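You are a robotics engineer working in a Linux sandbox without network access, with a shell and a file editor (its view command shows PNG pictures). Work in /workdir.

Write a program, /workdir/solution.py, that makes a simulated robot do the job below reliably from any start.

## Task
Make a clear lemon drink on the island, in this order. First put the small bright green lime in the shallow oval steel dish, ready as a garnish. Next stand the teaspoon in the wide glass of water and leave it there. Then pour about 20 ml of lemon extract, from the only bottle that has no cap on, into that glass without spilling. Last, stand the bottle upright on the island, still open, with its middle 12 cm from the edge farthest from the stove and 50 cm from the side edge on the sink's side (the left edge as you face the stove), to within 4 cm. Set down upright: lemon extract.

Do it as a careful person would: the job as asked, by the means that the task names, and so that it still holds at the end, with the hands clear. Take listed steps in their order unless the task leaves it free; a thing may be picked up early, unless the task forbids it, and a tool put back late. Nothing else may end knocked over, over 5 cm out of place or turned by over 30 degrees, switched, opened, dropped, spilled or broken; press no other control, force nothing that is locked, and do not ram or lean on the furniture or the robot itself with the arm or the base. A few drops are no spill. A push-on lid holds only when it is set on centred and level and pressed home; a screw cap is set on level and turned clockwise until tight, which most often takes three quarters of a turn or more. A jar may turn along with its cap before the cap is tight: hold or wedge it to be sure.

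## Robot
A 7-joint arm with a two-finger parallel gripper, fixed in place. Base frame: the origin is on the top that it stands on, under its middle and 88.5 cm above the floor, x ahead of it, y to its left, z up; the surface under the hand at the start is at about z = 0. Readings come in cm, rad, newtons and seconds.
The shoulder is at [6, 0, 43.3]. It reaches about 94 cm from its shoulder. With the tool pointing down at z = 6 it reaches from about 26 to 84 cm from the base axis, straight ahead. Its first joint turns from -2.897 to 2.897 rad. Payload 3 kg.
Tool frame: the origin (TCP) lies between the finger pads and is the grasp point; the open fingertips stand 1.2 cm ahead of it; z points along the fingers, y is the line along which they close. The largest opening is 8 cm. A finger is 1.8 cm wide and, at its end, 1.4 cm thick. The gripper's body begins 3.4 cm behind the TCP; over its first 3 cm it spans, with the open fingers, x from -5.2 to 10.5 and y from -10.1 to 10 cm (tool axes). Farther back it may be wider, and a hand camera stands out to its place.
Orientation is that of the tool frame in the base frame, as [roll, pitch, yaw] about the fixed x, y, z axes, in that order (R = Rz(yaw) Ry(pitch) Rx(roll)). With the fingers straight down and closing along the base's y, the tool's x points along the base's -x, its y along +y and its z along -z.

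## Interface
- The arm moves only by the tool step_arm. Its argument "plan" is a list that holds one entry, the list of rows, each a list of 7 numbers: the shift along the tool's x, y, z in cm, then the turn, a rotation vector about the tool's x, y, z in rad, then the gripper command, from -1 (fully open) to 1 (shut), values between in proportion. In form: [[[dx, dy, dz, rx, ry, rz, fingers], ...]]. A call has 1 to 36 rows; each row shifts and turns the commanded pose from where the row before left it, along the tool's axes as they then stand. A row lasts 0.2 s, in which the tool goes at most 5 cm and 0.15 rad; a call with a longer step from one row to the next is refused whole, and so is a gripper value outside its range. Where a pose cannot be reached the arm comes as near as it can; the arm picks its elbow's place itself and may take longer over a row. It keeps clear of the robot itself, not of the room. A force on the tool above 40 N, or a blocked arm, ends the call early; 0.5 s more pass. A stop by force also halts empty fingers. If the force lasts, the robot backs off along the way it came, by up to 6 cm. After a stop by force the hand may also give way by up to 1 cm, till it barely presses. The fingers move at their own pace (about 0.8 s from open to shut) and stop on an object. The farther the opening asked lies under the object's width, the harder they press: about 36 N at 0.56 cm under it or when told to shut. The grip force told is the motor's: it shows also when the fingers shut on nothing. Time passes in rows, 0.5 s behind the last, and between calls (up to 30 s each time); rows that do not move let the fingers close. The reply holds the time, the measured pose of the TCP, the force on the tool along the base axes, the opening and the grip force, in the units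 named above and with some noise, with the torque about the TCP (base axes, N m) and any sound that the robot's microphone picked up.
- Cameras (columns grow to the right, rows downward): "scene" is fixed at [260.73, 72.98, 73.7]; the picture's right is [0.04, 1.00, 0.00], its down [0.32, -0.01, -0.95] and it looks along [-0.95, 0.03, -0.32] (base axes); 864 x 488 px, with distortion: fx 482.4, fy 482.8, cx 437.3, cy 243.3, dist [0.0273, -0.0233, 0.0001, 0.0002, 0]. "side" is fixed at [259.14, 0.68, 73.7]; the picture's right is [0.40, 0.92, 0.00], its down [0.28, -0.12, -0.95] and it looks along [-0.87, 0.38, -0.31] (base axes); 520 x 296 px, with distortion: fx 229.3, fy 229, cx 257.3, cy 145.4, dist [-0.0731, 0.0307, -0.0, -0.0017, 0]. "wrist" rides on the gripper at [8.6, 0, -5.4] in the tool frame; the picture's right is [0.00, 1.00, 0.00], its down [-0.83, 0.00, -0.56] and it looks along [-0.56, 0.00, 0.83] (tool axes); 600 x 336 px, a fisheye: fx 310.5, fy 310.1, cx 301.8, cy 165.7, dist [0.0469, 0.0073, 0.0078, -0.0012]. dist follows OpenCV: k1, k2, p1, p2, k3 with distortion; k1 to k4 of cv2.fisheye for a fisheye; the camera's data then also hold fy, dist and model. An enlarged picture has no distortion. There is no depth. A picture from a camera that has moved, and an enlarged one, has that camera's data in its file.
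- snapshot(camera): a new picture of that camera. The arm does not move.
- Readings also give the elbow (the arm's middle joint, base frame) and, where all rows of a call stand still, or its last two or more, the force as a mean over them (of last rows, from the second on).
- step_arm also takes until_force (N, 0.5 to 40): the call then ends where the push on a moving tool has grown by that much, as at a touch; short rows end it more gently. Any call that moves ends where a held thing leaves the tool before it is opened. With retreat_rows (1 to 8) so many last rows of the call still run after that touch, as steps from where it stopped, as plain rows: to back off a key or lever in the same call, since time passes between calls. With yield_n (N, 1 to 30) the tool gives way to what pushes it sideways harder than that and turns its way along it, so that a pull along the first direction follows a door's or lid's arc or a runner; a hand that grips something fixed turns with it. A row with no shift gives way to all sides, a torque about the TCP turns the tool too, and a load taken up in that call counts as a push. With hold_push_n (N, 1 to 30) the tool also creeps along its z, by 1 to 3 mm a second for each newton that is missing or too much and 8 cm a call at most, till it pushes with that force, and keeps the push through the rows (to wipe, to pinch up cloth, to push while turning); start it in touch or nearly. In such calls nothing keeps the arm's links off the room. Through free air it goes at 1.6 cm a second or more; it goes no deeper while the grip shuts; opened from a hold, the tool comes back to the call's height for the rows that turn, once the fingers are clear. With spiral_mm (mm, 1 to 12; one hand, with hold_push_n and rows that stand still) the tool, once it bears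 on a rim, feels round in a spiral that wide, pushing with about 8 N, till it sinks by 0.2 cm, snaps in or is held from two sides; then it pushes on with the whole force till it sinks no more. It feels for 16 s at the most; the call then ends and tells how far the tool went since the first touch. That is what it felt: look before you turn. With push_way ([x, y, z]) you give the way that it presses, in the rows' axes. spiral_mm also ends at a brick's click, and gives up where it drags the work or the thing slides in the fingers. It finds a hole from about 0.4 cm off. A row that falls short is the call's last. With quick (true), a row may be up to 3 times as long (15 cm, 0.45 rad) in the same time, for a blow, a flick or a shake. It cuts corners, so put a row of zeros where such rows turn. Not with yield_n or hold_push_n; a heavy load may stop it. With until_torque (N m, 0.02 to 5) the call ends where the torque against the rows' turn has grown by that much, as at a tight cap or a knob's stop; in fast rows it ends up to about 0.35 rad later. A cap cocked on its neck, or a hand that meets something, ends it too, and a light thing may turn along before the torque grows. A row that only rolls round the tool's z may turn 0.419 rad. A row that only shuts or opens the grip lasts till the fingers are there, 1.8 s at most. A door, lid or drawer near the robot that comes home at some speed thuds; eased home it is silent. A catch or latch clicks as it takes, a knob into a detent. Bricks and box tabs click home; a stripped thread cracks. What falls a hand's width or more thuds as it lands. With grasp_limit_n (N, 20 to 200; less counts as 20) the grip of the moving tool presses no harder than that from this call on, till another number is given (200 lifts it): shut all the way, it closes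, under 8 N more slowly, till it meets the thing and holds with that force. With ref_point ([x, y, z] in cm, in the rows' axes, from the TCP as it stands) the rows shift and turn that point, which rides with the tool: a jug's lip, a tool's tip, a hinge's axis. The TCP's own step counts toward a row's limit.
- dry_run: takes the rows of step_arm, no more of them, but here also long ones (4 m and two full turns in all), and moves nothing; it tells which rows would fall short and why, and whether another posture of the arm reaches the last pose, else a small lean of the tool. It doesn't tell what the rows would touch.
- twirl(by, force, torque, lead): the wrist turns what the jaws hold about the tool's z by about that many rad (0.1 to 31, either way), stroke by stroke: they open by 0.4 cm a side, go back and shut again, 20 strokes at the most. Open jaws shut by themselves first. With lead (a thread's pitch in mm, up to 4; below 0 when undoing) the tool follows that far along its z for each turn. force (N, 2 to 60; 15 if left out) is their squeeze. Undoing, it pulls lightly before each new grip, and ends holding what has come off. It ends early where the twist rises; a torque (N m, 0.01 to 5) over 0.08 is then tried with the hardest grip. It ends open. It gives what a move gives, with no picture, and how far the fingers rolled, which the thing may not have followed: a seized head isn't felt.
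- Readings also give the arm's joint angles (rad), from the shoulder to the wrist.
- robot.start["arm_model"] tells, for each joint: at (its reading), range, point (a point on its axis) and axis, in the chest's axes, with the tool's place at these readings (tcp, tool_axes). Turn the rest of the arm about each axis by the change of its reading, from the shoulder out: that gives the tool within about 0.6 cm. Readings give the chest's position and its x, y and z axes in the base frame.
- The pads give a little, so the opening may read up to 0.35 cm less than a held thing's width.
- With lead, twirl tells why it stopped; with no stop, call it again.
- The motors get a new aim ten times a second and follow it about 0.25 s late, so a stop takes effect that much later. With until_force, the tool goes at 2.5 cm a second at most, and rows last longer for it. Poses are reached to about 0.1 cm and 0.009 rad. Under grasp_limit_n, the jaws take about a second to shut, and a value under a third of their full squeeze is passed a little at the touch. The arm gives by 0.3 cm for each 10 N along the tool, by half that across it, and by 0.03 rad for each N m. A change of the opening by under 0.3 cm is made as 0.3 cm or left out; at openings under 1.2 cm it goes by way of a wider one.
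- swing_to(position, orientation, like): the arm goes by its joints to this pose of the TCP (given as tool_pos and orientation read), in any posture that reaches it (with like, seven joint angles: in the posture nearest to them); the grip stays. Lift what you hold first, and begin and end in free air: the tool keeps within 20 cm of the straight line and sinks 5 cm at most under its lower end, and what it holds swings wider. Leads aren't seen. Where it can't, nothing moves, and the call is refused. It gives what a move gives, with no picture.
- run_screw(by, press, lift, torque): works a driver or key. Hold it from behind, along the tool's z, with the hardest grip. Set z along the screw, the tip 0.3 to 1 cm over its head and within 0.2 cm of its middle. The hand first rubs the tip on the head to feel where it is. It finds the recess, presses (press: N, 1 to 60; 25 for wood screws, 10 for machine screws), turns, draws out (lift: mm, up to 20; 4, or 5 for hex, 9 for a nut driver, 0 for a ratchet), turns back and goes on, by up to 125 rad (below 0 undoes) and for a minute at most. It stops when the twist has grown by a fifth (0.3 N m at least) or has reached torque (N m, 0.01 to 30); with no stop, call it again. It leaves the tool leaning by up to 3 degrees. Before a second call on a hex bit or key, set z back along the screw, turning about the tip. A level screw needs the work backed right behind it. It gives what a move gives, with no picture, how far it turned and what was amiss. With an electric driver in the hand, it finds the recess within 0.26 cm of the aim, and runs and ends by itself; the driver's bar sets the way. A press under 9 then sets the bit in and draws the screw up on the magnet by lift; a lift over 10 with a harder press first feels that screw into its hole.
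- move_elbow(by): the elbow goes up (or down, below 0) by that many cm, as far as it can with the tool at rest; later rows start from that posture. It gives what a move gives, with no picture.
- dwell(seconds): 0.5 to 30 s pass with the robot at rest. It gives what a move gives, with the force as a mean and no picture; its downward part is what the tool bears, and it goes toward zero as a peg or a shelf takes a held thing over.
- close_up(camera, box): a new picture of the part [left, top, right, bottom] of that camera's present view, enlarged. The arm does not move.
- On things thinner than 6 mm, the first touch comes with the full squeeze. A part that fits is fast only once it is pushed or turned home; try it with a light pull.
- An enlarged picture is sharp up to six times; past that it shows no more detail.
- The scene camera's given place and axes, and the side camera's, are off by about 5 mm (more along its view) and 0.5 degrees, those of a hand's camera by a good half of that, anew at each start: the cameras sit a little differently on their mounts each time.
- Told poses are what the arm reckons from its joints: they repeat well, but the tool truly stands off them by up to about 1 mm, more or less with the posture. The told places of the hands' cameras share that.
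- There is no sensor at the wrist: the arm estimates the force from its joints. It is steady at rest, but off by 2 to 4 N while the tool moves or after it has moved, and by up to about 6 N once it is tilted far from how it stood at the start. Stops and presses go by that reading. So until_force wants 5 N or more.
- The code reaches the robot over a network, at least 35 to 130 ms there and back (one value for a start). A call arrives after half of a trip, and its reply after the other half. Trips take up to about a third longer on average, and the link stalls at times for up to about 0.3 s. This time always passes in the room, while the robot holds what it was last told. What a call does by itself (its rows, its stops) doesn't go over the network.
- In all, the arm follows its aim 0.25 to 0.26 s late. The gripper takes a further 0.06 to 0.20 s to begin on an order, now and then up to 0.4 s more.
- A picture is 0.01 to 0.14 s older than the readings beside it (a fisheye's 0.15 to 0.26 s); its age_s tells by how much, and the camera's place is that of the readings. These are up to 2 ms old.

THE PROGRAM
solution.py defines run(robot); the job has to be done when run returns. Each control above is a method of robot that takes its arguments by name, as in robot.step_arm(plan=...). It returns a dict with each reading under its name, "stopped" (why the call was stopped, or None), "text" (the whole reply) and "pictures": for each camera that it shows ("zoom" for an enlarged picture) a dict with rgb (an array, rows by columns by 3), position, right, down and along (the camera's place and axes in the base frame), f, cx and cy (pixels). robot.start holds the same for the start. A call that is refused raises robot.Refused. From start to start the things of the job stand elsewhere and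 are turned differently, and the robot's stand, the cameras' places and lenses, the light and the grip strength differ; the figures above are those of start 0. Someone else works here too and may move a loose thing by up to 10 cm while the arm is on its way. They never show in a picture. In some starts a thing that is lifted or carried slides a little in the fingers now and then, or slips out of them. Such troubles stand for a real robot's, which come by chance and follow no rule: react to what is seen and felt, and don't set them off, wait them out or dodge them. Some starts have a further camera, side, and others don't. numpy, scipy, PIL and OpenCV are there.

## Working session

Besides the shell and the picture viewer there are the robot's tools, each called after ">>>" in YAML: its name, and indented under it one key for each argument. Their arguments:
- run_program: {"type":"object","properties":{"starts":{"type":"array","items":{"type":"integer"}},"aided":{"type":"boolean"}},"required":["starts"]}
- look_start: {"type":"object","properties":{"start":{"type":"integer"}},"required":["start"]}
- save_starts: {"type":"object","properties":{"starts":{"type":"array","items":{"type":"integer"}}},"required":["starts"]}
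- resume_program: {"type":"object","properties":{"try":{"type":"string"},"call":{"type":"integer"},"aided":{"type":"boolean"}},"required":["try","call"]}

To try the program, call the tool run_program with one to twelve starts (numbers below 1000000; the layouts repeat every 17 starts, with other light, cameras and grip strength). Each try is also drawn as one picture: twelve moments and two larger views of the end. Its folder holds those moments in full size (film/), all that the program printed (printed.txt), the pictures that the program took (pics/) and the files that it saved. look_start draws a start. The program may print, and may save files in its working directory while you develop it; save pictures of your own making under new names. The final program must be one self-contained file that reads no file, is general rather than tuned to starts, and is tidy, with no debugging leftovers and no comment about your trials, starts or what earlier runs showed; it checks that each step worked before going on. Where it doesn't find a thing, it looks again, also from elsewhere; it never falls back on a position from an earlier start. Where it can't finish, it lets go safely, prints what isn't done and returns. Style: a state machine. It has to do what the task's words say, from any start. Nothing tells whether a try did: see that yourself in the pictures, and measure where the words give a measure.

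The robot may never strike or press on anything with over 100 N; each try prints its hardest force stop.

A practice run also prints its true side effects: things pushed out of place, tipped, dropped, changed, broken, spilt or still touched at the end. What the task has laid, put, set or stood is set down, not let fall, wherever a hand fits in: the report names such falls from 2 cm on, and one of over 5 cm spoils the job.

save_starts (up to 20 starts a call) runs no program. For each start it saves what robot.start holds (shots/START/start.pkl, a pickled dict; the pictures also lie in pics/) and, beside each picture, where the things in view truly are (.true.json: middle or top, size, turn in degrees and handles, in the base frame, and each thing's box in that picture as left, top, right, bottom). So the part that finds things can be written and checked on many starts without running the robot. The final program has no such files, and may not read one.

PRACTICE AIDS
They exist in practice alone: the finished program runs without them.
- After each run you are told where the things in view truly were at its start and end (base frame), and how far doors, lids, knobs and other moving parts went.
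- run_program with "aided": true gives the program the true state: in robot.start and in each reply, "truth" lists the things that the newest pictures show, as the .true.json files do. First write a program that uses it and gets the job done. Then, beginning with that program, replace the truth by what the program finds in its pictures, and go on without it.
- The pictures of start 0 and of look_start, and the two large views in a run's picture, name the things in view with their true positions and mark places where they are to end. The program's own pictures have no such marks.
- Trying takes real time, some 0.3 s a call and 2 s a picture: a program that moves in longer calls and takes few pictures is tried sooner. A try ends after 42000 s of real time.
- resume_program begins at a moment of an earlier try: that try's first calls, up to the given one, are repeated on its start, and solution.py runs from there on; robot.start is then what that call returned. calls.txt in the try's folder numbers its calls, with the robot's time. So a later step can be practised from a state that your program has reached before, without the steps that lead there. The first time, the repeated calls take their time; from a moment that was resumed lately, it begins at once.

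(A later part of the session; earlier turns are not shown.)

```bash
cd /workdir; cat build.sh; cat src/a_head.py src/b_arm.py
```

```text
#!/bin/bash
cd /workdir; cat src/a_head.py src/b_arm.py src/c_see.py src/d_plan.py src/e_job.py > solution.py
cp solution.py dev/sol.py
if [ -n "$1" ]; then cat src/z_debug.py >> solution.py; fi
if [ -n "$2" ]; then cat $2 >> solution.py; fi
python3 -m py_compile solution.py
"""Makes a lemon drink: lime into the dish, spoon into the glass, 20 ml of extract, bottle set down.

Everything is found with the wrist camera. Lengths are in cm and angles in rad, in the base frame.
"""
import itertools
import math
from collections import Counter, namedtuple

import cv2
import numpy as np
from scipy import ndimage
from scipy.optimize import minimize
from scipy.spatial.transform import Rotation

# What the task asks for.
DOSE_ML = 20.0
GOAL_FROM_SIDE, GOAL_FROM_FAR, GOAL_TOLERANCE = 50.0, 12.0, 4.0

# Shapes of the things.
LIME_AXES, LIME_HEIGHT = (2.95, 2.4), 4.6
DISH_AXES, DISH_HEIGHT, DISH_FLOOR = (6.7, 4.55), 1.8, 0.25
SPOON_LENGTH = 14.0
GLASS_RADIUS, GLASS_HEIGHT, GLASS_FLOOR = 3.88, 9.2, 0.9
BOTTLE_RADIUS, BOTTLE_SHOULDER, BOTTLE_HEIGHT = 2.4, 7.4, 10.7
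NECK_RADIUS, NECK_START = 1.15, 9.05
TALLEST = 12.0

# The hand, in the tool frame.
CAMERA_PLACE = np.array([8.6, 0.0, -5.4])
CAMERA_AXIS = np.array([-0.56, 0.0, 0.83])
FULL_OPENING = 8.0

UP = np.array([0.0, 0.0, 1.0])


class Trouble(Exception):
    """A step did not go as planned; the message tells how."""


# ---------------------------------------------------------------- geometry

def rotation(vector):
    return Rotation.from_rotvec(vector).as_matrix()


def rotation_vector(matrix):
    return Rotation.from_matrix(matrix).as_rotvec()


def bearing(angle):
    return np.array([math.cos(angle), math.sin(angle), 0.0])


def point(xy, z):
    return np.array([xy[0], xy[1], z], float)


def wrap(angle):
    return (angle + math.pi) % (2 * math.pi) - math.pi


def degrees(start, stop, step):
    return np.radians(np.arange(start, stop, step))


def tool_frame(heading, pitch):
    """Fingers along the heading and pitch below level, closing level, the camera on top."""
    z = bearing(heading) * math.cos(pitch) - UP * math.sin(pitch)
    x = bearing(heading) * math.sin(pitch) + UP * math.cos(pitch)
    return np.column_stack([x, np.cross(z, x), z])


def circle(centre, radius, z, angles):
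    radius, z = np.asarray(radius)[..., None], np.asarray(z)[..., None]
    return np.stack(np.broadcast_arrays(centre[0] + radius * np.cos(angles),
                                        centre[1] + radius * np.sin(angles), z), -1)


def box(low, high):
    return np.array(list(itertools.product(*zip(low, high))), float)


# A straight move to place p and orientation R; twist says which way round the vertical it turns.
Leg = namedtuple("Leg", "p R twist", defaults=(0.0,))


def sweep(start, leg, step, turn, eased=False):
    """Poses along a leg, at most step cm and turn rad apart."""
    rest = rotation_vector(rotation(-leg.twist * UP) @ leg.R @ start.R.T)
    angle = math.hypot(abs(leg.twist) + abs(rest[2]), np.linalg.norm(rest[:2]))
    count = max(np.linalg.norm(leg.p - start.p) / step, angle / turn)
    count = max(1, math.ceil(count * (1.3 if eased else 1)))
    t = np.arange(1, count + 1)[:, None] / count
    if eased:
        t = 0.4 * t + 0.6 * t * t * (3 - 2 * t)
    return start.p + t * (leg.p - start.p), rotation(t * leg.twist * UP) @ rotation(t * rest) @ start.R


def trace(start, legs, step, turn, eased=False):
    parts = [sweep(a, b, step, turn, eased) for a, b in zip([start, *legs], legs)]
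    return np.concatenate([p for p, _ in parts]), np.concatenate([r for _, r in parts])


def aimed(R, target, distance):
    """The tool place from which the camera faces the target at that distance."""
    return target - R @ (CAMERA_PLACE + distance * CAMERA_AXIS)


# ---------------------------------------------------------------- the arm

class Kinematics:
    """Forward and inverse kinematics for many postures at once."""

    def __init__(self, start):
        model, chest = start["arm_model"], np.array(start["chest position"])
        self.zero = np.array(model["at"])
        self.low, self.high = np.array(model["range"]).T
        self.points = np.array(model["point"]) + chest
        self.axes = np.array(model["axis"]) / np.linalg.norm(model["axis"], axis=1)[:, None]
        self.tcp = np.array(model["tcp"]) + chest
        self.tool = Rotation.from_matrix(np.array(model["tool_axes"]).T).as_matrix()
        self.shoulder = self.points[0]

    def forward(self, q):
        """Tool places and orientations, and each joint's point and axis."""
        R, t = np.tile(np.eye(3), (len(q), 1, 1)), np.zeros((len(q), 3))
        points, axes = [], []
        for j, (origin, axis) in enumerate(zip(self.points, self.axes)):
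            points.append(R @ origin + t)
            axes.append(R @ axis)
            R = R @ rotation((q[:, j, None] - self.zero[j]) * axis)
            t = points[-1] - R @ origin
        return R @ self.tcp + t, R @ self.tool, np.stack(points, 1), np.stack(axes, 1)

    def solve(self, q, p, R, rounds, relax=0.0):
        """Postures near q for the poses, their misses in cm, and their Jacobians."""
        for done in range(rounds + 1):
            tcp, tool, points, axes = self.forward(q)
            error = np.hstack([(p - tcp) / 30, rotation_vector(R @ tool.transpose(0, 2, 1))])
            Jt = np.concatenate([np.cross(axes, tcp[:, None] - points) / 30, axes], 2)
            J = Jt.transpose(0, 2, 1)
            if done == rounds:
                return q, 30 * np.linalg.norm(error, axis=1), J
            inverse = Jt @ np.linalg.inv(J @ Jt + 1e-3 * np.eye(6))
            wish = -relax * ((2 * q - self.low - self.high) / (self.high - self.low)) ** 5
            wish[:, 2] -= 0.5 * relax * q[:, 2]
            step = wish + (inverse @ (error[..., None] - J @ wish[..., None]))[..., 0]
            step *= np.minimum(1, 0.4 / (np.abs(step).max(1, keepdims=True) + 1e-9))
            q = np.clip(q + step, self.low, self.high)

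    def strain(self, q, J):
        """A cost for coming near a joint's limit or a singular posture."""
        margin = np.minimum(q - self.low, self.high - q).min(1)
        agility = np.linalg.svd(J, compute_uv=False)[:, -1]
        return 12 * np.maximum(0.35 - margin, 0) + 25 * np.maximum(0.2 - agility, 0)

    def natural(self, p, R):
        """An easy elbow-up posture for each pose."""
        azimuth = np.arctan2(*(p - self.shoulder).T[1::-1])
        wrists = list(itertools.product((-1.5, 0.0, 1.5), (-2.4, 0.6)))
        seeds = np.array([[a, 0.5, 0, 1.9, q5, 0.9, q7] for a in azimuth for q5, q7 in wrists])
        n = len(wrists)
        q, miss, J = self.solve(seeds, np.repeat(p, n, 0), np.repeat(R, n, 0), 30, relax=0.2)
        cost = 20 * miss + self.strain(q, J) + np.abs(q[:, 2]) + 0.2 * np.abs(q[:, 4])
        return q.reshape(-1, n, 7)[np.arange(len(p)), cost.reshape(-1, n).argmin(1)]


# What the hand holds: its name, and balls (x, y, z, radius) in the tool frame that cover it.
Load = namedtuple("Load", "name balls")


class Arm:
    """Moves the tool and keeps the latest readings."""

    def __init__(self, robot):
        self.robot = robot
        self.kinematics = Kinematics(robot.start)
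        self.grip = -1.0
        self.load = None
        self.note(robot.start)

    def note(self, reply):
        self.pose = Leg(np.array(reply["tool_pos"], float),
                        Rotation.from_euler("xyz", reply["orientation"]).as_matrix())
        self.joints = np.array(reply["joint angles"], float)
        self.opening = reply["opening"]
        self.clock = reply["clock"]
        return reply

    def rows(self, places, frames):
        before = np.concatenate([[self.pose.R], frames[:-1]]).transpose(0, 2, 1)
        shifts = (before @ np.diff(places, axis=0, prepend=[self.pose.p])[..., None])[..., 0]
        return np.column_stack([shifts, rotation_vector(before @ frames),
                                np.full(len(places), self.grip)]).tolist()

    def follow(self, places, frames, **options):
        """Runs through the poses; gives the reason if the robot stops early."""
        for first in range(0, len(places), 36):
            part = slice(first, first + 36)
            reply = self.note(self.robot.step_arm(plan=[self.rows(places[part], frames[part])], **options))
            if reply["stopped"]:
                return reply["stopped"]
            if np.linalg.norm(self.pose.p - places[part][-1]) > 1.0:
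                return "the arm fell short"
        return None

    def move(self, legs, pace=1.0):
        """A move through free air."""
        stopped = self.follow(*trace(self.pose, legs, 4.2 * pace, 0.13 * pace, eased=True))
        if stopped:
            raise Trouble(stopped)

    def feel(self, leg, force):
        """A slow move that ends at a touch; gives how far short of the leg's end it stopped."""
        self.follow(*sweep(self.pose, leg, 0.4, 0.02), until_force=force)
        return float(np.linalg.norm(self.pose.p - leg.p))

    def swing(self, leg, posture):
        angles = Rotation.from_matrix(leg.R).as_euler("xyz")
        reply = self.note(self.robot.swing_to(position=leg.p.tolist(), orientation=angles.tolist(),
                                              like=posture.tolist()))
        if reply["stopped"]:
            raise Trouble(reply["stopped"])

    def reaches(self, legs):
        """Asks the robot whether it can run the legs from where it stands."""
        for coarse in (1, 1.5, 2.5, 4, 8):
            places, frames = trace(self.pose, legs, 6.0 * coarse, 0.25 * coarse)
            if len(places) <= 36:
                break
        return "every row is in reach" in self.robot.dry_run(plan=[self.rows(places, frames)])["text"]

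    def fingers(self, width, **options):
        self.grip = float(np.clip(1 - 2 * width / FULL_OPENING, -1, 1))
        self.note(self.robot.step_arm(plan=[[[0, 0, 0, 0, 0, 0, self.grip]] * 2], **options))

    def wait(self, seconds):
        self.note(self.robot.dwell(seconds=seconds))

    def look(self, settle=0.5):
        """A wrist picture, with the fingers and what they hold masked out."""
        if settle:
            self.wait(settle)
        cam = self.note(self.robot.snapshot(camera="wrist"))["pictures"]["wrist"]
        half = self.opening / 2
        hidden = [box(low, high) * [1, side, 1] for side in (-1, 1) for low, high in (
            ((-1.2, half - 0.2, -1.2), (1.1, half + 1.6, 1.4)), ((-1.3, half + 0.2, -3.4), (1.2, half + 2.8, -0.8)))]
        if self.load:
            shell = Rotation.create_group("I").apply(np.ones(3) / math.sqrt(3))
            hidden += [ball[:3] + ball[3] * shell for ball in self.load.balls]
        return View(cam, [self.pose.p + points @ self.pose.R.T for points in hidden])
```

```bash
cd /workdir; cat src/c_see.py
```

```text
# ---------------------------------------------------------------- seeing

def project(cam, points):
    """Pixels of base-frame points in a fisheye or an enlarged (pinhole) picture."""
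    d = np.asarray(points, float) - cam["position"]
    x, y, z = d @ cam["right"], d @ cam["down"], d @ cam["along"]
    if cam.get("model") == "fisheye":
        r = np.hypot(x, y) + 1e-9
        t = np.arctan2(r, z)
        k, t2 = cam["dist"], np.minimum(t * t, 2.0)
        scale = t * (1 + t2 * (k[0] + t2 * (k[1] + t2 * (k[2] + t2 * k[3])))) / r
    else:
        scale = 1 / np.maximum(z, 1e-3)
    return np.stack([cam["cx"] + cam["f"] * x * scale,
                     cam["cy"] + cam.get("fy", cam["f"]) * y * scale], -1)


def pixel_rays(cam):
    """Base-frame direction of every pixel of a fisheye picture."""
    height, width = cam["rgb"].shape[:2]
    x, y = np.meshgrid((np.arange(width) - cam["cx"]) / cam["f"],
                       (np.arange(height) - cam["cy"]) / cam["fy"])
    r = np.hypot(x, y) + 1e-9
    t = np.linspace(0, 1.4, 200)
    k = cam["dist"]
    t = np.interp(r, t * (1 + k[0] * t**2 + k[1] * t**4 + k[2] * t**6 + k[3] * t**8), t)
    side = np.sin(t) / r
    return (np.stack([x * side, y * side, np.cos(t)], -1)
            @ np.array([cam["right"], cam["down"], cam["along"]]))


def lookup(image, pixels):
    """Bilinear samples of an image; zero outside it."""
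    flat = np.asarray(pixels, np.float32).reshape(-1, 2)
    padded = np.pad(flat, ((0, -len(flat) % 1024), (0, 0))).reshape(-1, 1024, 2)
    values = cv2.remap(image, padded, None, cv2.INTER_LINEAR)
    return values.reshape(-1)[:len(flat)].reshape(np.shape(pixels)[:-1])


def blur(image, sigma):
    return cv2.GaussianBlur(np.asarray(image, np.float32), (0, 0), sigma)


def ramp(values, low, high):
    return np.clip((values - low) / (high - low), 0, 1).astype(np.float32)


class Grid:
    """A regular raster over a rectangle of the base frame; rows run along y."""

    def __init__(self, low, high, cell):
        self.low, self.cell = np.array(low, float), cell
        self.x, self.y = np.meshgrid(np.arange(low[0], high[0], cell),
                                     np.arange(low[1], high[1], cell))

    @classmethod
    def around(cls, centre, half, cell):
        return cls(np.array(centre[:2]) - half, np.array(centre[:2]) + half, cell)

    def at(self, z):
        return np.stack([self.x, self.y, np.full_like(self.x, z)], -1)

    def distance(self, xy):
        return np.hypot(self.x - xy[0], self.y - xy[1])

    def kernel_axes(self, half):
        n = int(half / self.cell) + 1
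        return np.meshgrid(np.arange(-n, n + 1) * self.cell, np.arange(-n, n + 1) * self.cell)

    def peak(self, score):
        i = np.unravel_index(np.argmax(score), score.shape)
        return np.array([self.x[i], self.y[i]]), float(score[i])


class Island:
    """The corner between the edge farthest from the stove and the edge on the sink's side."""

    def __init__(self, corner, turn):
        self.corner = np.array(corner, float)
        self.axes = np.array([[math.cos(turn), math.sin(turn)], [-math.sin(turn), math.cos(turn)]])

    def place(self, from_side, from_far):
        return self.corner + np.array([from_side, from_far]) @ self.axes

    def inset(self, points):
        """How far points lie inside the two edges."""
        return ((np.asarray(points)[..., :2] - self.corner) @ self.axes.T).min(-1)


class View:
    """A wrist picture, with maps of what in it differs from the bare wooden top."""

    def __init__(self, cam, hidden):
        self.cam = cam
        self.edges = None
        logs = np.log(blur(cam["rgb"], 0.7) + 4)
        self.light = logs[..., 1].copy()
        self.red = logs[..., 0] - logs[..., 1]
        self.yellow = logs[..., 1] - logs[..., 2]
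        self.clear = np.ones(self.light.shape, np.float32)
        for points in hidden:
            outline = cv2.convexHull(np.round(project(cam, points)).astype(np.int32))
            cv2.fillConvexPoly(self.clear, outline, 0)
        self.clear = cv2.erode(self.clear, np.ones((9, 9), np.uint8), borderValue=0)

    def compare_with_wood(self, island):
        rays = pixel_rays(self.cam)
        origin = self.cam["position"]
        reach = origin[2] / np.maximum(-rays[..., 2], 1e-3)
        inset = island.inset(origin + rays * reach[..., None])
        on_top = (self.clear > 0) & (inset > 0.7) & (reach < 90)
        wood = on_top & (self.red > 0) & (self.yellow > 0.12) & (self.yellow < 0.6)
        if wood.sum() < 500:
            wood = self.clear > 0
        wood &= self.light >= np.percentile(self.light[wood], 45)
        self.wood_light = np.median(self.light[wood])
        self.redder = self.red - np.median(self.red[wood])
        self.yellower = self.yellow - np.median(self.yellow[wood])
        self.tint = np.hypot((blur(self.redder, 0.8) - 0.25 * blur(self.yellower, 0.8)) / 0.05,
                             blur(self.yellower, 0.8) / 0.15)
        wood = on_top & (self.tint < 0.8)
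        wood &= self.light > np.percentile(self.light[self.clear > 0], 90) - 0.75
        spread = 2.0 * self.cam["f"] / origin[2]
        for slack in (0.03, 0.06, 0.09, None):
            level = sum(weight * blur(self.light * wood, spread * k) for k, weight in ((1, 1), (3, 0.02)))
            level /= sum(weight * blur(wood, spread * k) for k, weight in ((1, 1), (3, 0.02))) + 1e-6
            if slack:
                wood = on_top & (self.tint < 0.8) & (self.light > level - slack) & (level > 1)
        level = np.where(level > 1, level, self.wood_light)
        unlike_wood = ramp(np.abs(level - self.light), 0.1, 0.3)
        unlike_floor = ramp(self.light - level, -0.75, -0.55)
        unlike = np.minimum(np.where(inset > -0.8, unlike_wood, 1), np.where(inset < 0.8, unlike_floor, 1))
        self.stuff = np.maximum(unlike, ramp(self.tint, 0.8, 1.6) * (inset > 0) + ramp(self.tint, 1.4, 2.2) * (inset <= 0))
        self.board = ramp(self.redder, 0.03, 0.08) * ramp(self.redder, 0.6, 0.45) * ramp(self.yellower, 0.25, 0.15)
        self.green = ramp(-self.redder, 0.14, 0.24) * ramp(self.yellower, 0.15, 0.35)
        self.grey = ramp(-self.yellower, 0.07, 0.17) * ramp(-self.redder, -0.02, 0.03)
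        return self

    def read(self, name, points):
        return lookup(getattr(self, name), project(self.cam, points))


def blend(views, name, points):
    """Mean of a map over the views that show the points."""
    total = weight = 0
    for view in views:
        pixels = project(view.cam, points)
        seen = lookup(view.clear, pixels)
        total = total + seen * lookup(getattr(view, name), pixels)
        weight = weight + seen
    return (total / (weight + 0.02)).astype(np.float32)


def carve(views, points):
    """The least that any view shows at the points: high only inside real things."""
    least = np.ones(np.shape(points)[:-1], np.float32)
    count = 0
    for view in views:
        pixels = project(view.cam, points)
        seen = lookup(view.clear, pixels) > 0.99
        least = np.where(seen, np.minimum(least, lookup(view.stuff, pixels)), least)
        count = count + seen
    return least * (count >= min(2, len(views)))


def correlate(image, kernel):
    return cv2.filter2D(np.asarray(image, np.float32), -1, np.asarray(kernel, np.float32),
                        borderType=cv2.BORDER_CONSTANT)


def contrast_kernel(inside, outside):
    return inside / inside.sum() - outside / outside.sum()


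def match_turned(grid, image, kernel_at, half, angles, allowed=True):
    """Best place, turn and score of a template that is drawn along its own x axis."""
    x, y = grid.kernel_axes(half)
    best = (None, 0.0, -np.inf)
    for angle in angles:
        c, s = math.cos(angle), math.sin(angle)
        xy, score = grid.peak(correlate(image, kernel_at(c * x + s * y, c * y - s * x)) * allowed)
        if score > best[2]:
            best = (xy, float(angle), score)
    return best


def find_island(views):
    """Fits the two edges where bright wood gives way to the floor."""
    def edge(points, inward):
        total = weight = 0
        for view in views:
            inner, outer = points + 0.35 * inward, points - 0.35 * inward
            beyond = points - 2.0 * inward
            seen = view.read("clear", inner) * view.read("clear", beyond) > 0.99
            drop = np.minimum(view.read("light", inner) - view.read("light", outer),
                              view.read("light", inner) - view.read("light", beyond))
            wooden = view.read("yellow", inner) > 0.12
            total = total + (np.clip(drop, 0, 0.8) * seen * wooden).sum(-1)
            weight = weight + seen.sum(-1)
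        return total / (weight + 10)

    def line(offsets, along, run, inward):
        return offsets[:, None, None] * inward + along[None, :, None] * run

    best = (0, None)
    for turn in degrees(-4, 4.1, 0.5):
        run, inward = rotation([0, 0, turn]).T[:2]
        offsets = np.arange(-100, -30, 0.2)
        scores = edge(line(offsets, np.arange(-5, 60, 1.0), run, inward), inward)
        if scores.max() > best[0]:
            best = (scores.max(), (turn, offsets[scores.argmax()]))
    if best[0] < 0.25:
        return None
    turn, far = best[1]
    run, inward = rotation([0, 0, turn]).T[:2]
    offsets = np.arange(-45, 0, 0.2)
    scores = edge(line(offsets, far + np.arange(2, 28, 0.5), inward, run), run)
    if scores.max() < 0.25:
        return None
    return Island((offsets[scores.argmax()] * run + far * inward)[:2], turn)


Sighting = namedtuple("Sighting", "xy angle score")


def lime_kernel(x, y):
    r = np.hypot(x / 2.8, y / 2.35)
    return contrast_kernel(ramp(r, 1.05, 0.9), 1.0 * ((r > 1.05) & (r < 1.5)))


def find_lime(views, grid):
    green = blend(views, "green", grid.at(LIME_HEIGHT / 2))
    return Sighting(*match_turned(grid, green, lime_kernel, 4.5, degrees(0, 180, 15)))


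def dish_kernel(x, y):
    r = np.hypot(x / DISH_AXES[0], y / DISH_AXES[1])
    return contrast_kernel(1.0 * ((r < 1) & (r > 0.55)), 1.0 * ((r > 1.02) & (r < 1.3)))


def find_dish(views, grid):
    points = grid.at(DISH_HEIGHT - 0.3)
    steel = (blend(views, "grey", points) + blend(views, "stuff", points)) / 2
    return Sighting(*match_turned(grid, steel, dish_kernel, 9, degrees(0, 180, 10)))


def spoon_kernel(x, y):
    bowl = (np.hypot((x - 4.8) / 2.25, y / 1.4) - 1) * 1.5
    handle = np.hypot(x - np.clip(x, -6.6, 3), y) - 0.35
    gap = np.minimum(bowl, handle)
    parts = [(ramp(bowl, 0.1, -0.1), (gap > 0.35) & (gap < 1.5) & (x > 2)),
             (ramp(handle, 0.1, -0.1) * (x < 2), (gap > 0.35) & (gap < 1.5) & (x <= 2))]
    return sum(contrast_kernel(inside, 1.0 * outside) for inside, outside in parts) / 2


def find_spoon(views, grid):
    """The angle points from the handle to the bowl."""
    stuff = blend(views, "stuff", grid.at(0.7))
    _, angle, _ = match_turned(grid, stuff, spoon_kernel, 9, degrees(0, 360, 5))
    return Sighting(*match_turned(grid, stuff, spoon_kernel, 9, angle + degrees(-4, 5, 1)))


def ring_evidence(view, grid, z, radius):
    """How well edges in the view follow a level circle round each cell, and how much of it shows."""
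    points = grid.at(z)
    seen = cv2.erode(view.read("clear", points), np.ones((5, 5), np.uint8)) > 0.99
    energy = strength = 0
    for name, gain in (("light", 1.0), ("yellow", 1.5)):
        dy, dx = np.gradient(blur(view.read(name, points), 0.7) * gain, grid.cell)
        energy = energy + (dx + 1j * dy) ** 2
        strength = strength + dx * dx + dy * dy
    energy = energy * seen / (strength + 0.3 ** 2)
    x, y = grid.kernel_axes(radius + 0.6)
    ring = np.exp(-0.5 * ((np.hypot(x, y) - radius) / 0.18) ** 2)
    ring /= ring.sum()
    double = 2 * np.arctan2(y, x)
    fit = correlate(energy.real, ring * np.cos(double)) + correlate(energy.imag, ring * np.sin(double))
    return fit, correlate(seen, ring)


def find_glass(views, grid):
    fits, shown = zip(*(ring_evidence(view, grid, GLASS_HEIGHT - 0.1, GLASS_RADIUS - 0.12) for view in views))
    score = sum(fits) / np.maximum(sum(shown), 0.7 if len(views) == 1 else 1.5)
    x, y = grid.kernel_axes(GLASS_RADIUS)
    disc = np.hypot(x, y) < GLASS_RADIUS - 0.4
    hue = correlate(ramp(blend(views, "tint", grid.at(GLASS_HEIGHT)), 1.5, 2.5), disc / disc.sum())
    xy, score = grid.peak(score * (1 - hue))
    return Sighting(xy, 0.0, score)


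def find_bottle(views, grid):
    """The bottle that shows no cap: its top is as see-through as bare wood."""
    x, y = grid.kernel_axes(4.0)
    r = np.hypot(x, y)
    body = np.mean([carve(views, grid.at(z)) for z in (1.5, 3.0, 4.5)], 0)
    score = correlate(body, contrast_kernel(ramp(r, 2.45, 2.25), 1.0 * ((r > 2.7) & (r < 3.9))))
    cap = ramp(blend(views, "tint", grid.at(BOTTLE_HEIGHT)), 1.0, 2.0)
    cap = cv2.dilate(correlate(cap, (r < 0.9) / (r < 0.9).sum()), np.uint8(r < 1.6))
    hue = ramp(blend(views, "tint", grid.at(3.0)), 1.6, 2.6)
    hue = correlate(hue, (r < 2.2) / (r < 2.2).sum())
    xy, score = grid.peak(score * (1 - cap) * (1 - hue))
    return Sighting(xy, 0.0, score)


def edge_evidence(view, curves):
    """How well edges in the view run along curves (..., points, 3), and how much of them shows."""
    if view.edges is None:
        energy = strength = 0
        for image in (view.light, 1.5 * view.yellow):
            dy, dx = np.gradient(blur(image, 1.2))
            energy = energy + (dx + 1j * dy) ** 2
            strength = strength + dx * dx + dy * dy
        energy = energy / (strength + 0.018 ** 2)
        view.edges = [blur(part, 1.0) for part in (energy.real, energy.imag)]
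    pixels = project(view.cam, curves)
    along = np.gradient(pixels, axis=-2)
    double = 2 * np.arctan2(along[..., 1], along[..., 0])
    seen = lookup(view.clear, pixels)
    fit = -lookup(view.edges[0], pixels) * np.cos(double) - lookup(view.edges[1], pixels) * np.sin(double)
    return (fit * seen).mean(-1), seen.mean(-1)


def bottle_outline_score(view, places):
    """How well an upright bottle at each place (..., 3) fits the edges in a view from aside."""
    away = places - view.cam["position"]
    distance = np.linalg.norm(away[..., :2], axis=-1, keepdims=True)
    toward = np.arctan2(-away[..., 1], -away[..., 0])[..., None]

    def curve(radius, z, angle):
        radius, z, angle = np.broadcast_arrays(radius, z, toward + angle)
        return places[..., None, :] + np.stack([radius * np.cos(angle), radius * np.sin(angle), z], -1)

    flank = np.arccos(np.minimum(BOTTLE_RADIUS / np.maximum(distance, 1e-3), 1))
    front = np.linspace(-1.1, 1.1, 12)
    parts = [(1.0, curve(BOTTLE_RADIUS - 0.05, np.linspace(0.6, BOTTLE_SHOULDER, 14), side * flank)) for side in (-1, 1)]
    parts += [(0.3, curve(NECK_RADIUS - 0.08, np.linspace(NECK_START, BOTTLE_HEIGHT, 5), side * flank)) for side in (-1, 1)]
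    parts += [(0.4, curve(BOTTLE_RADIUS, z, front)) for z in (0.3, 1.6, 5.8)]
    parts.append((0.5, curve(NECK_RADIUS - 0.1, BOTTLE_HEIGHT, degrees(0, 360, 24))))
    return sum(weight * edge_evidence(view, points)[0] for weight, points in parts) / sum(w for w, _ in parts)


def find_bottle_outline(views, grid):
    def score(raster):
        return np.mean([bottle_outline_score(view, raster.at(0.0)) for view in views], 0)

    coarse = Grid.around((grid.x.mean(), grid.y.mean()), min(np.ptp(grid.x) / 2, 3.0), 0.12)
    xy, value = coarse.peak(score(coarse))
    return Sighting(xy, 0.0, value)


def handle_line(xy, angle, lean, along):
    """Points of a spoon that leans on the glass's rim towards the angle, counted from the rim."""
    rest = point(xy, GLASS_HEIGHT) + (GLASS_RADIUS - 0.4) * bearing(angle)
    return rest + np.asarray(along)[:, None] * (math.sin(lean) * bearing(angle) + math.cos(lean) * UP)


def find_standing_spoon(views, xy):
    """The handle that sticks out of the glass; the angle is the way it leans."""
    best = Sighting(xy, 0.0, -np.inf)
    for angle, lean in itertools.product(degrees(0, 360, 2), degrees(22, 40, 4)):
        line = handle_line(xy, angle, lean, np.linspace(0.6, 3.2, 10))
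        aside = 0.95 * bearing(angle + math.pi / 2)
        on, left, right = blend(views, "stuff", np.array([line, line + aside, line - aside]))
        score = float(np.mean(on - (left + right) / 2))
        if score > best.score:
            best = Sighting(xy, angle, score)
    return best


def water_radius(z):
    return 3.0 + 0.07 * z


Reading = namedtuple("Reading", "rim level")


def read_glass(view, xy):
    """From close above: fits the rim, then the water's edge below it. None if either is unclear."""
    angles = degrees(0, 360, 2)
    mark = blur(view.light + 2 * view.red + view.yellow, 1.0)
    rim_height = GLASS_HEIGHT - 0.11

    def shown(middle, radius, z):
        return angles[view.read("clear", circle(middle, [radius - 0.3, radius + 0.3], z, angles)).min(0) > 0.99]

    def rim_score(middle):
        radii = GLASS_RADIUS - 0.115 + np.array([-0.19, -0.07, 0, 0.07, 0.19])
        band = lookup(mark, project(view.cam, circle(middle, radii, middle[2], arc)))
        return np.tanh(((band[0] + band[4]) / 2 - band[1:4].mean(0)) / 0.5).mean()

    rim = point(xy, rim_height)
    arc = shown(rim, GLASS_RADIUS, rim_height)
    if len(arc) < 25:
        return None
    shifts = np.arange(-0.8, 0.81, 0.1)
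    rim = max((rim + [dx, dy, 0] for dx in shifts for dy in shifts), key=rim_score)
    fit = minimize(lambda middle: -rim_score(middle), rim, method="Nelder-Mead",
                   options={"initial_simplex": rim + 0.12 * np.eye(4, 3, -1), "xatol": 0.003, "fatol": 1e-4})
    rim = fit.x
    levels = np.arange(3.5, 8.3, 0.01)
    arc = shown(rim, water_radius(6.3), 6.3)
    if -fit.fun < 0.15 or len(arc) < 25:
        return None
    inner, outer = (lookup(mark, project(view.cam, circle(rim, water_radius(levels) + side,
                                                          levels + rim[2] - rim_height, arc)))
                    for side in (-0.05, 0.05))
    edge = np.clip(outer - inner, -0.2, 0.5).mean(1)
    if edge.max() < 0.12:
        return None
    weights = np.maximum(edge - 0.8 * edge.max(), 0) * (np.abs(levels - levels[edge.argmax()]) < 0.2)
    return Reading(rim, float(np.average(levels, weights=weights)))


def height_map(views, grid, known):
    """Tops of the other things on the island, from their outlines. Known ones are left out."""
    masks = []
    for view in views:
        mask = view.clear.copy()
        for x, y, radius, top in known:
            shell = circle((x, y), radius + 0.5, [0.0, top], degrees(0, 360, 30)).reshape(-1, 3)
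            if ((shell - view.cam["position"]) @ view.cam["along"]).min() > 0:
                cv2.fillConvexPoly(mask, cv2.convexHull(np.round(project(view.cam, shell)).astype(np.int32)), 0)
        masks.append(mask)
    heights = np.zeros(grid.x.shape, np.float32)
    for z in np.arange(0.75, TALLEST, 0.5):
        least, count = np.ones_like(heights), 0
        for view, mask in zip(views, masks):
            pixels = project(view.cam, grid.at(z))
            seen = lookup(mask, pixels) > 0.99
            solid = lookup(view.stuff, pixels) * (1 - (z > 3.0) * lookup(view.board, pixels))
            least = np.where(seen, np.minimum(least, solid), least)
            count = count + seen
        heights[blur(least * (count >= 2), 0.7) > 0.5] = z + 0.25
    return heights
```

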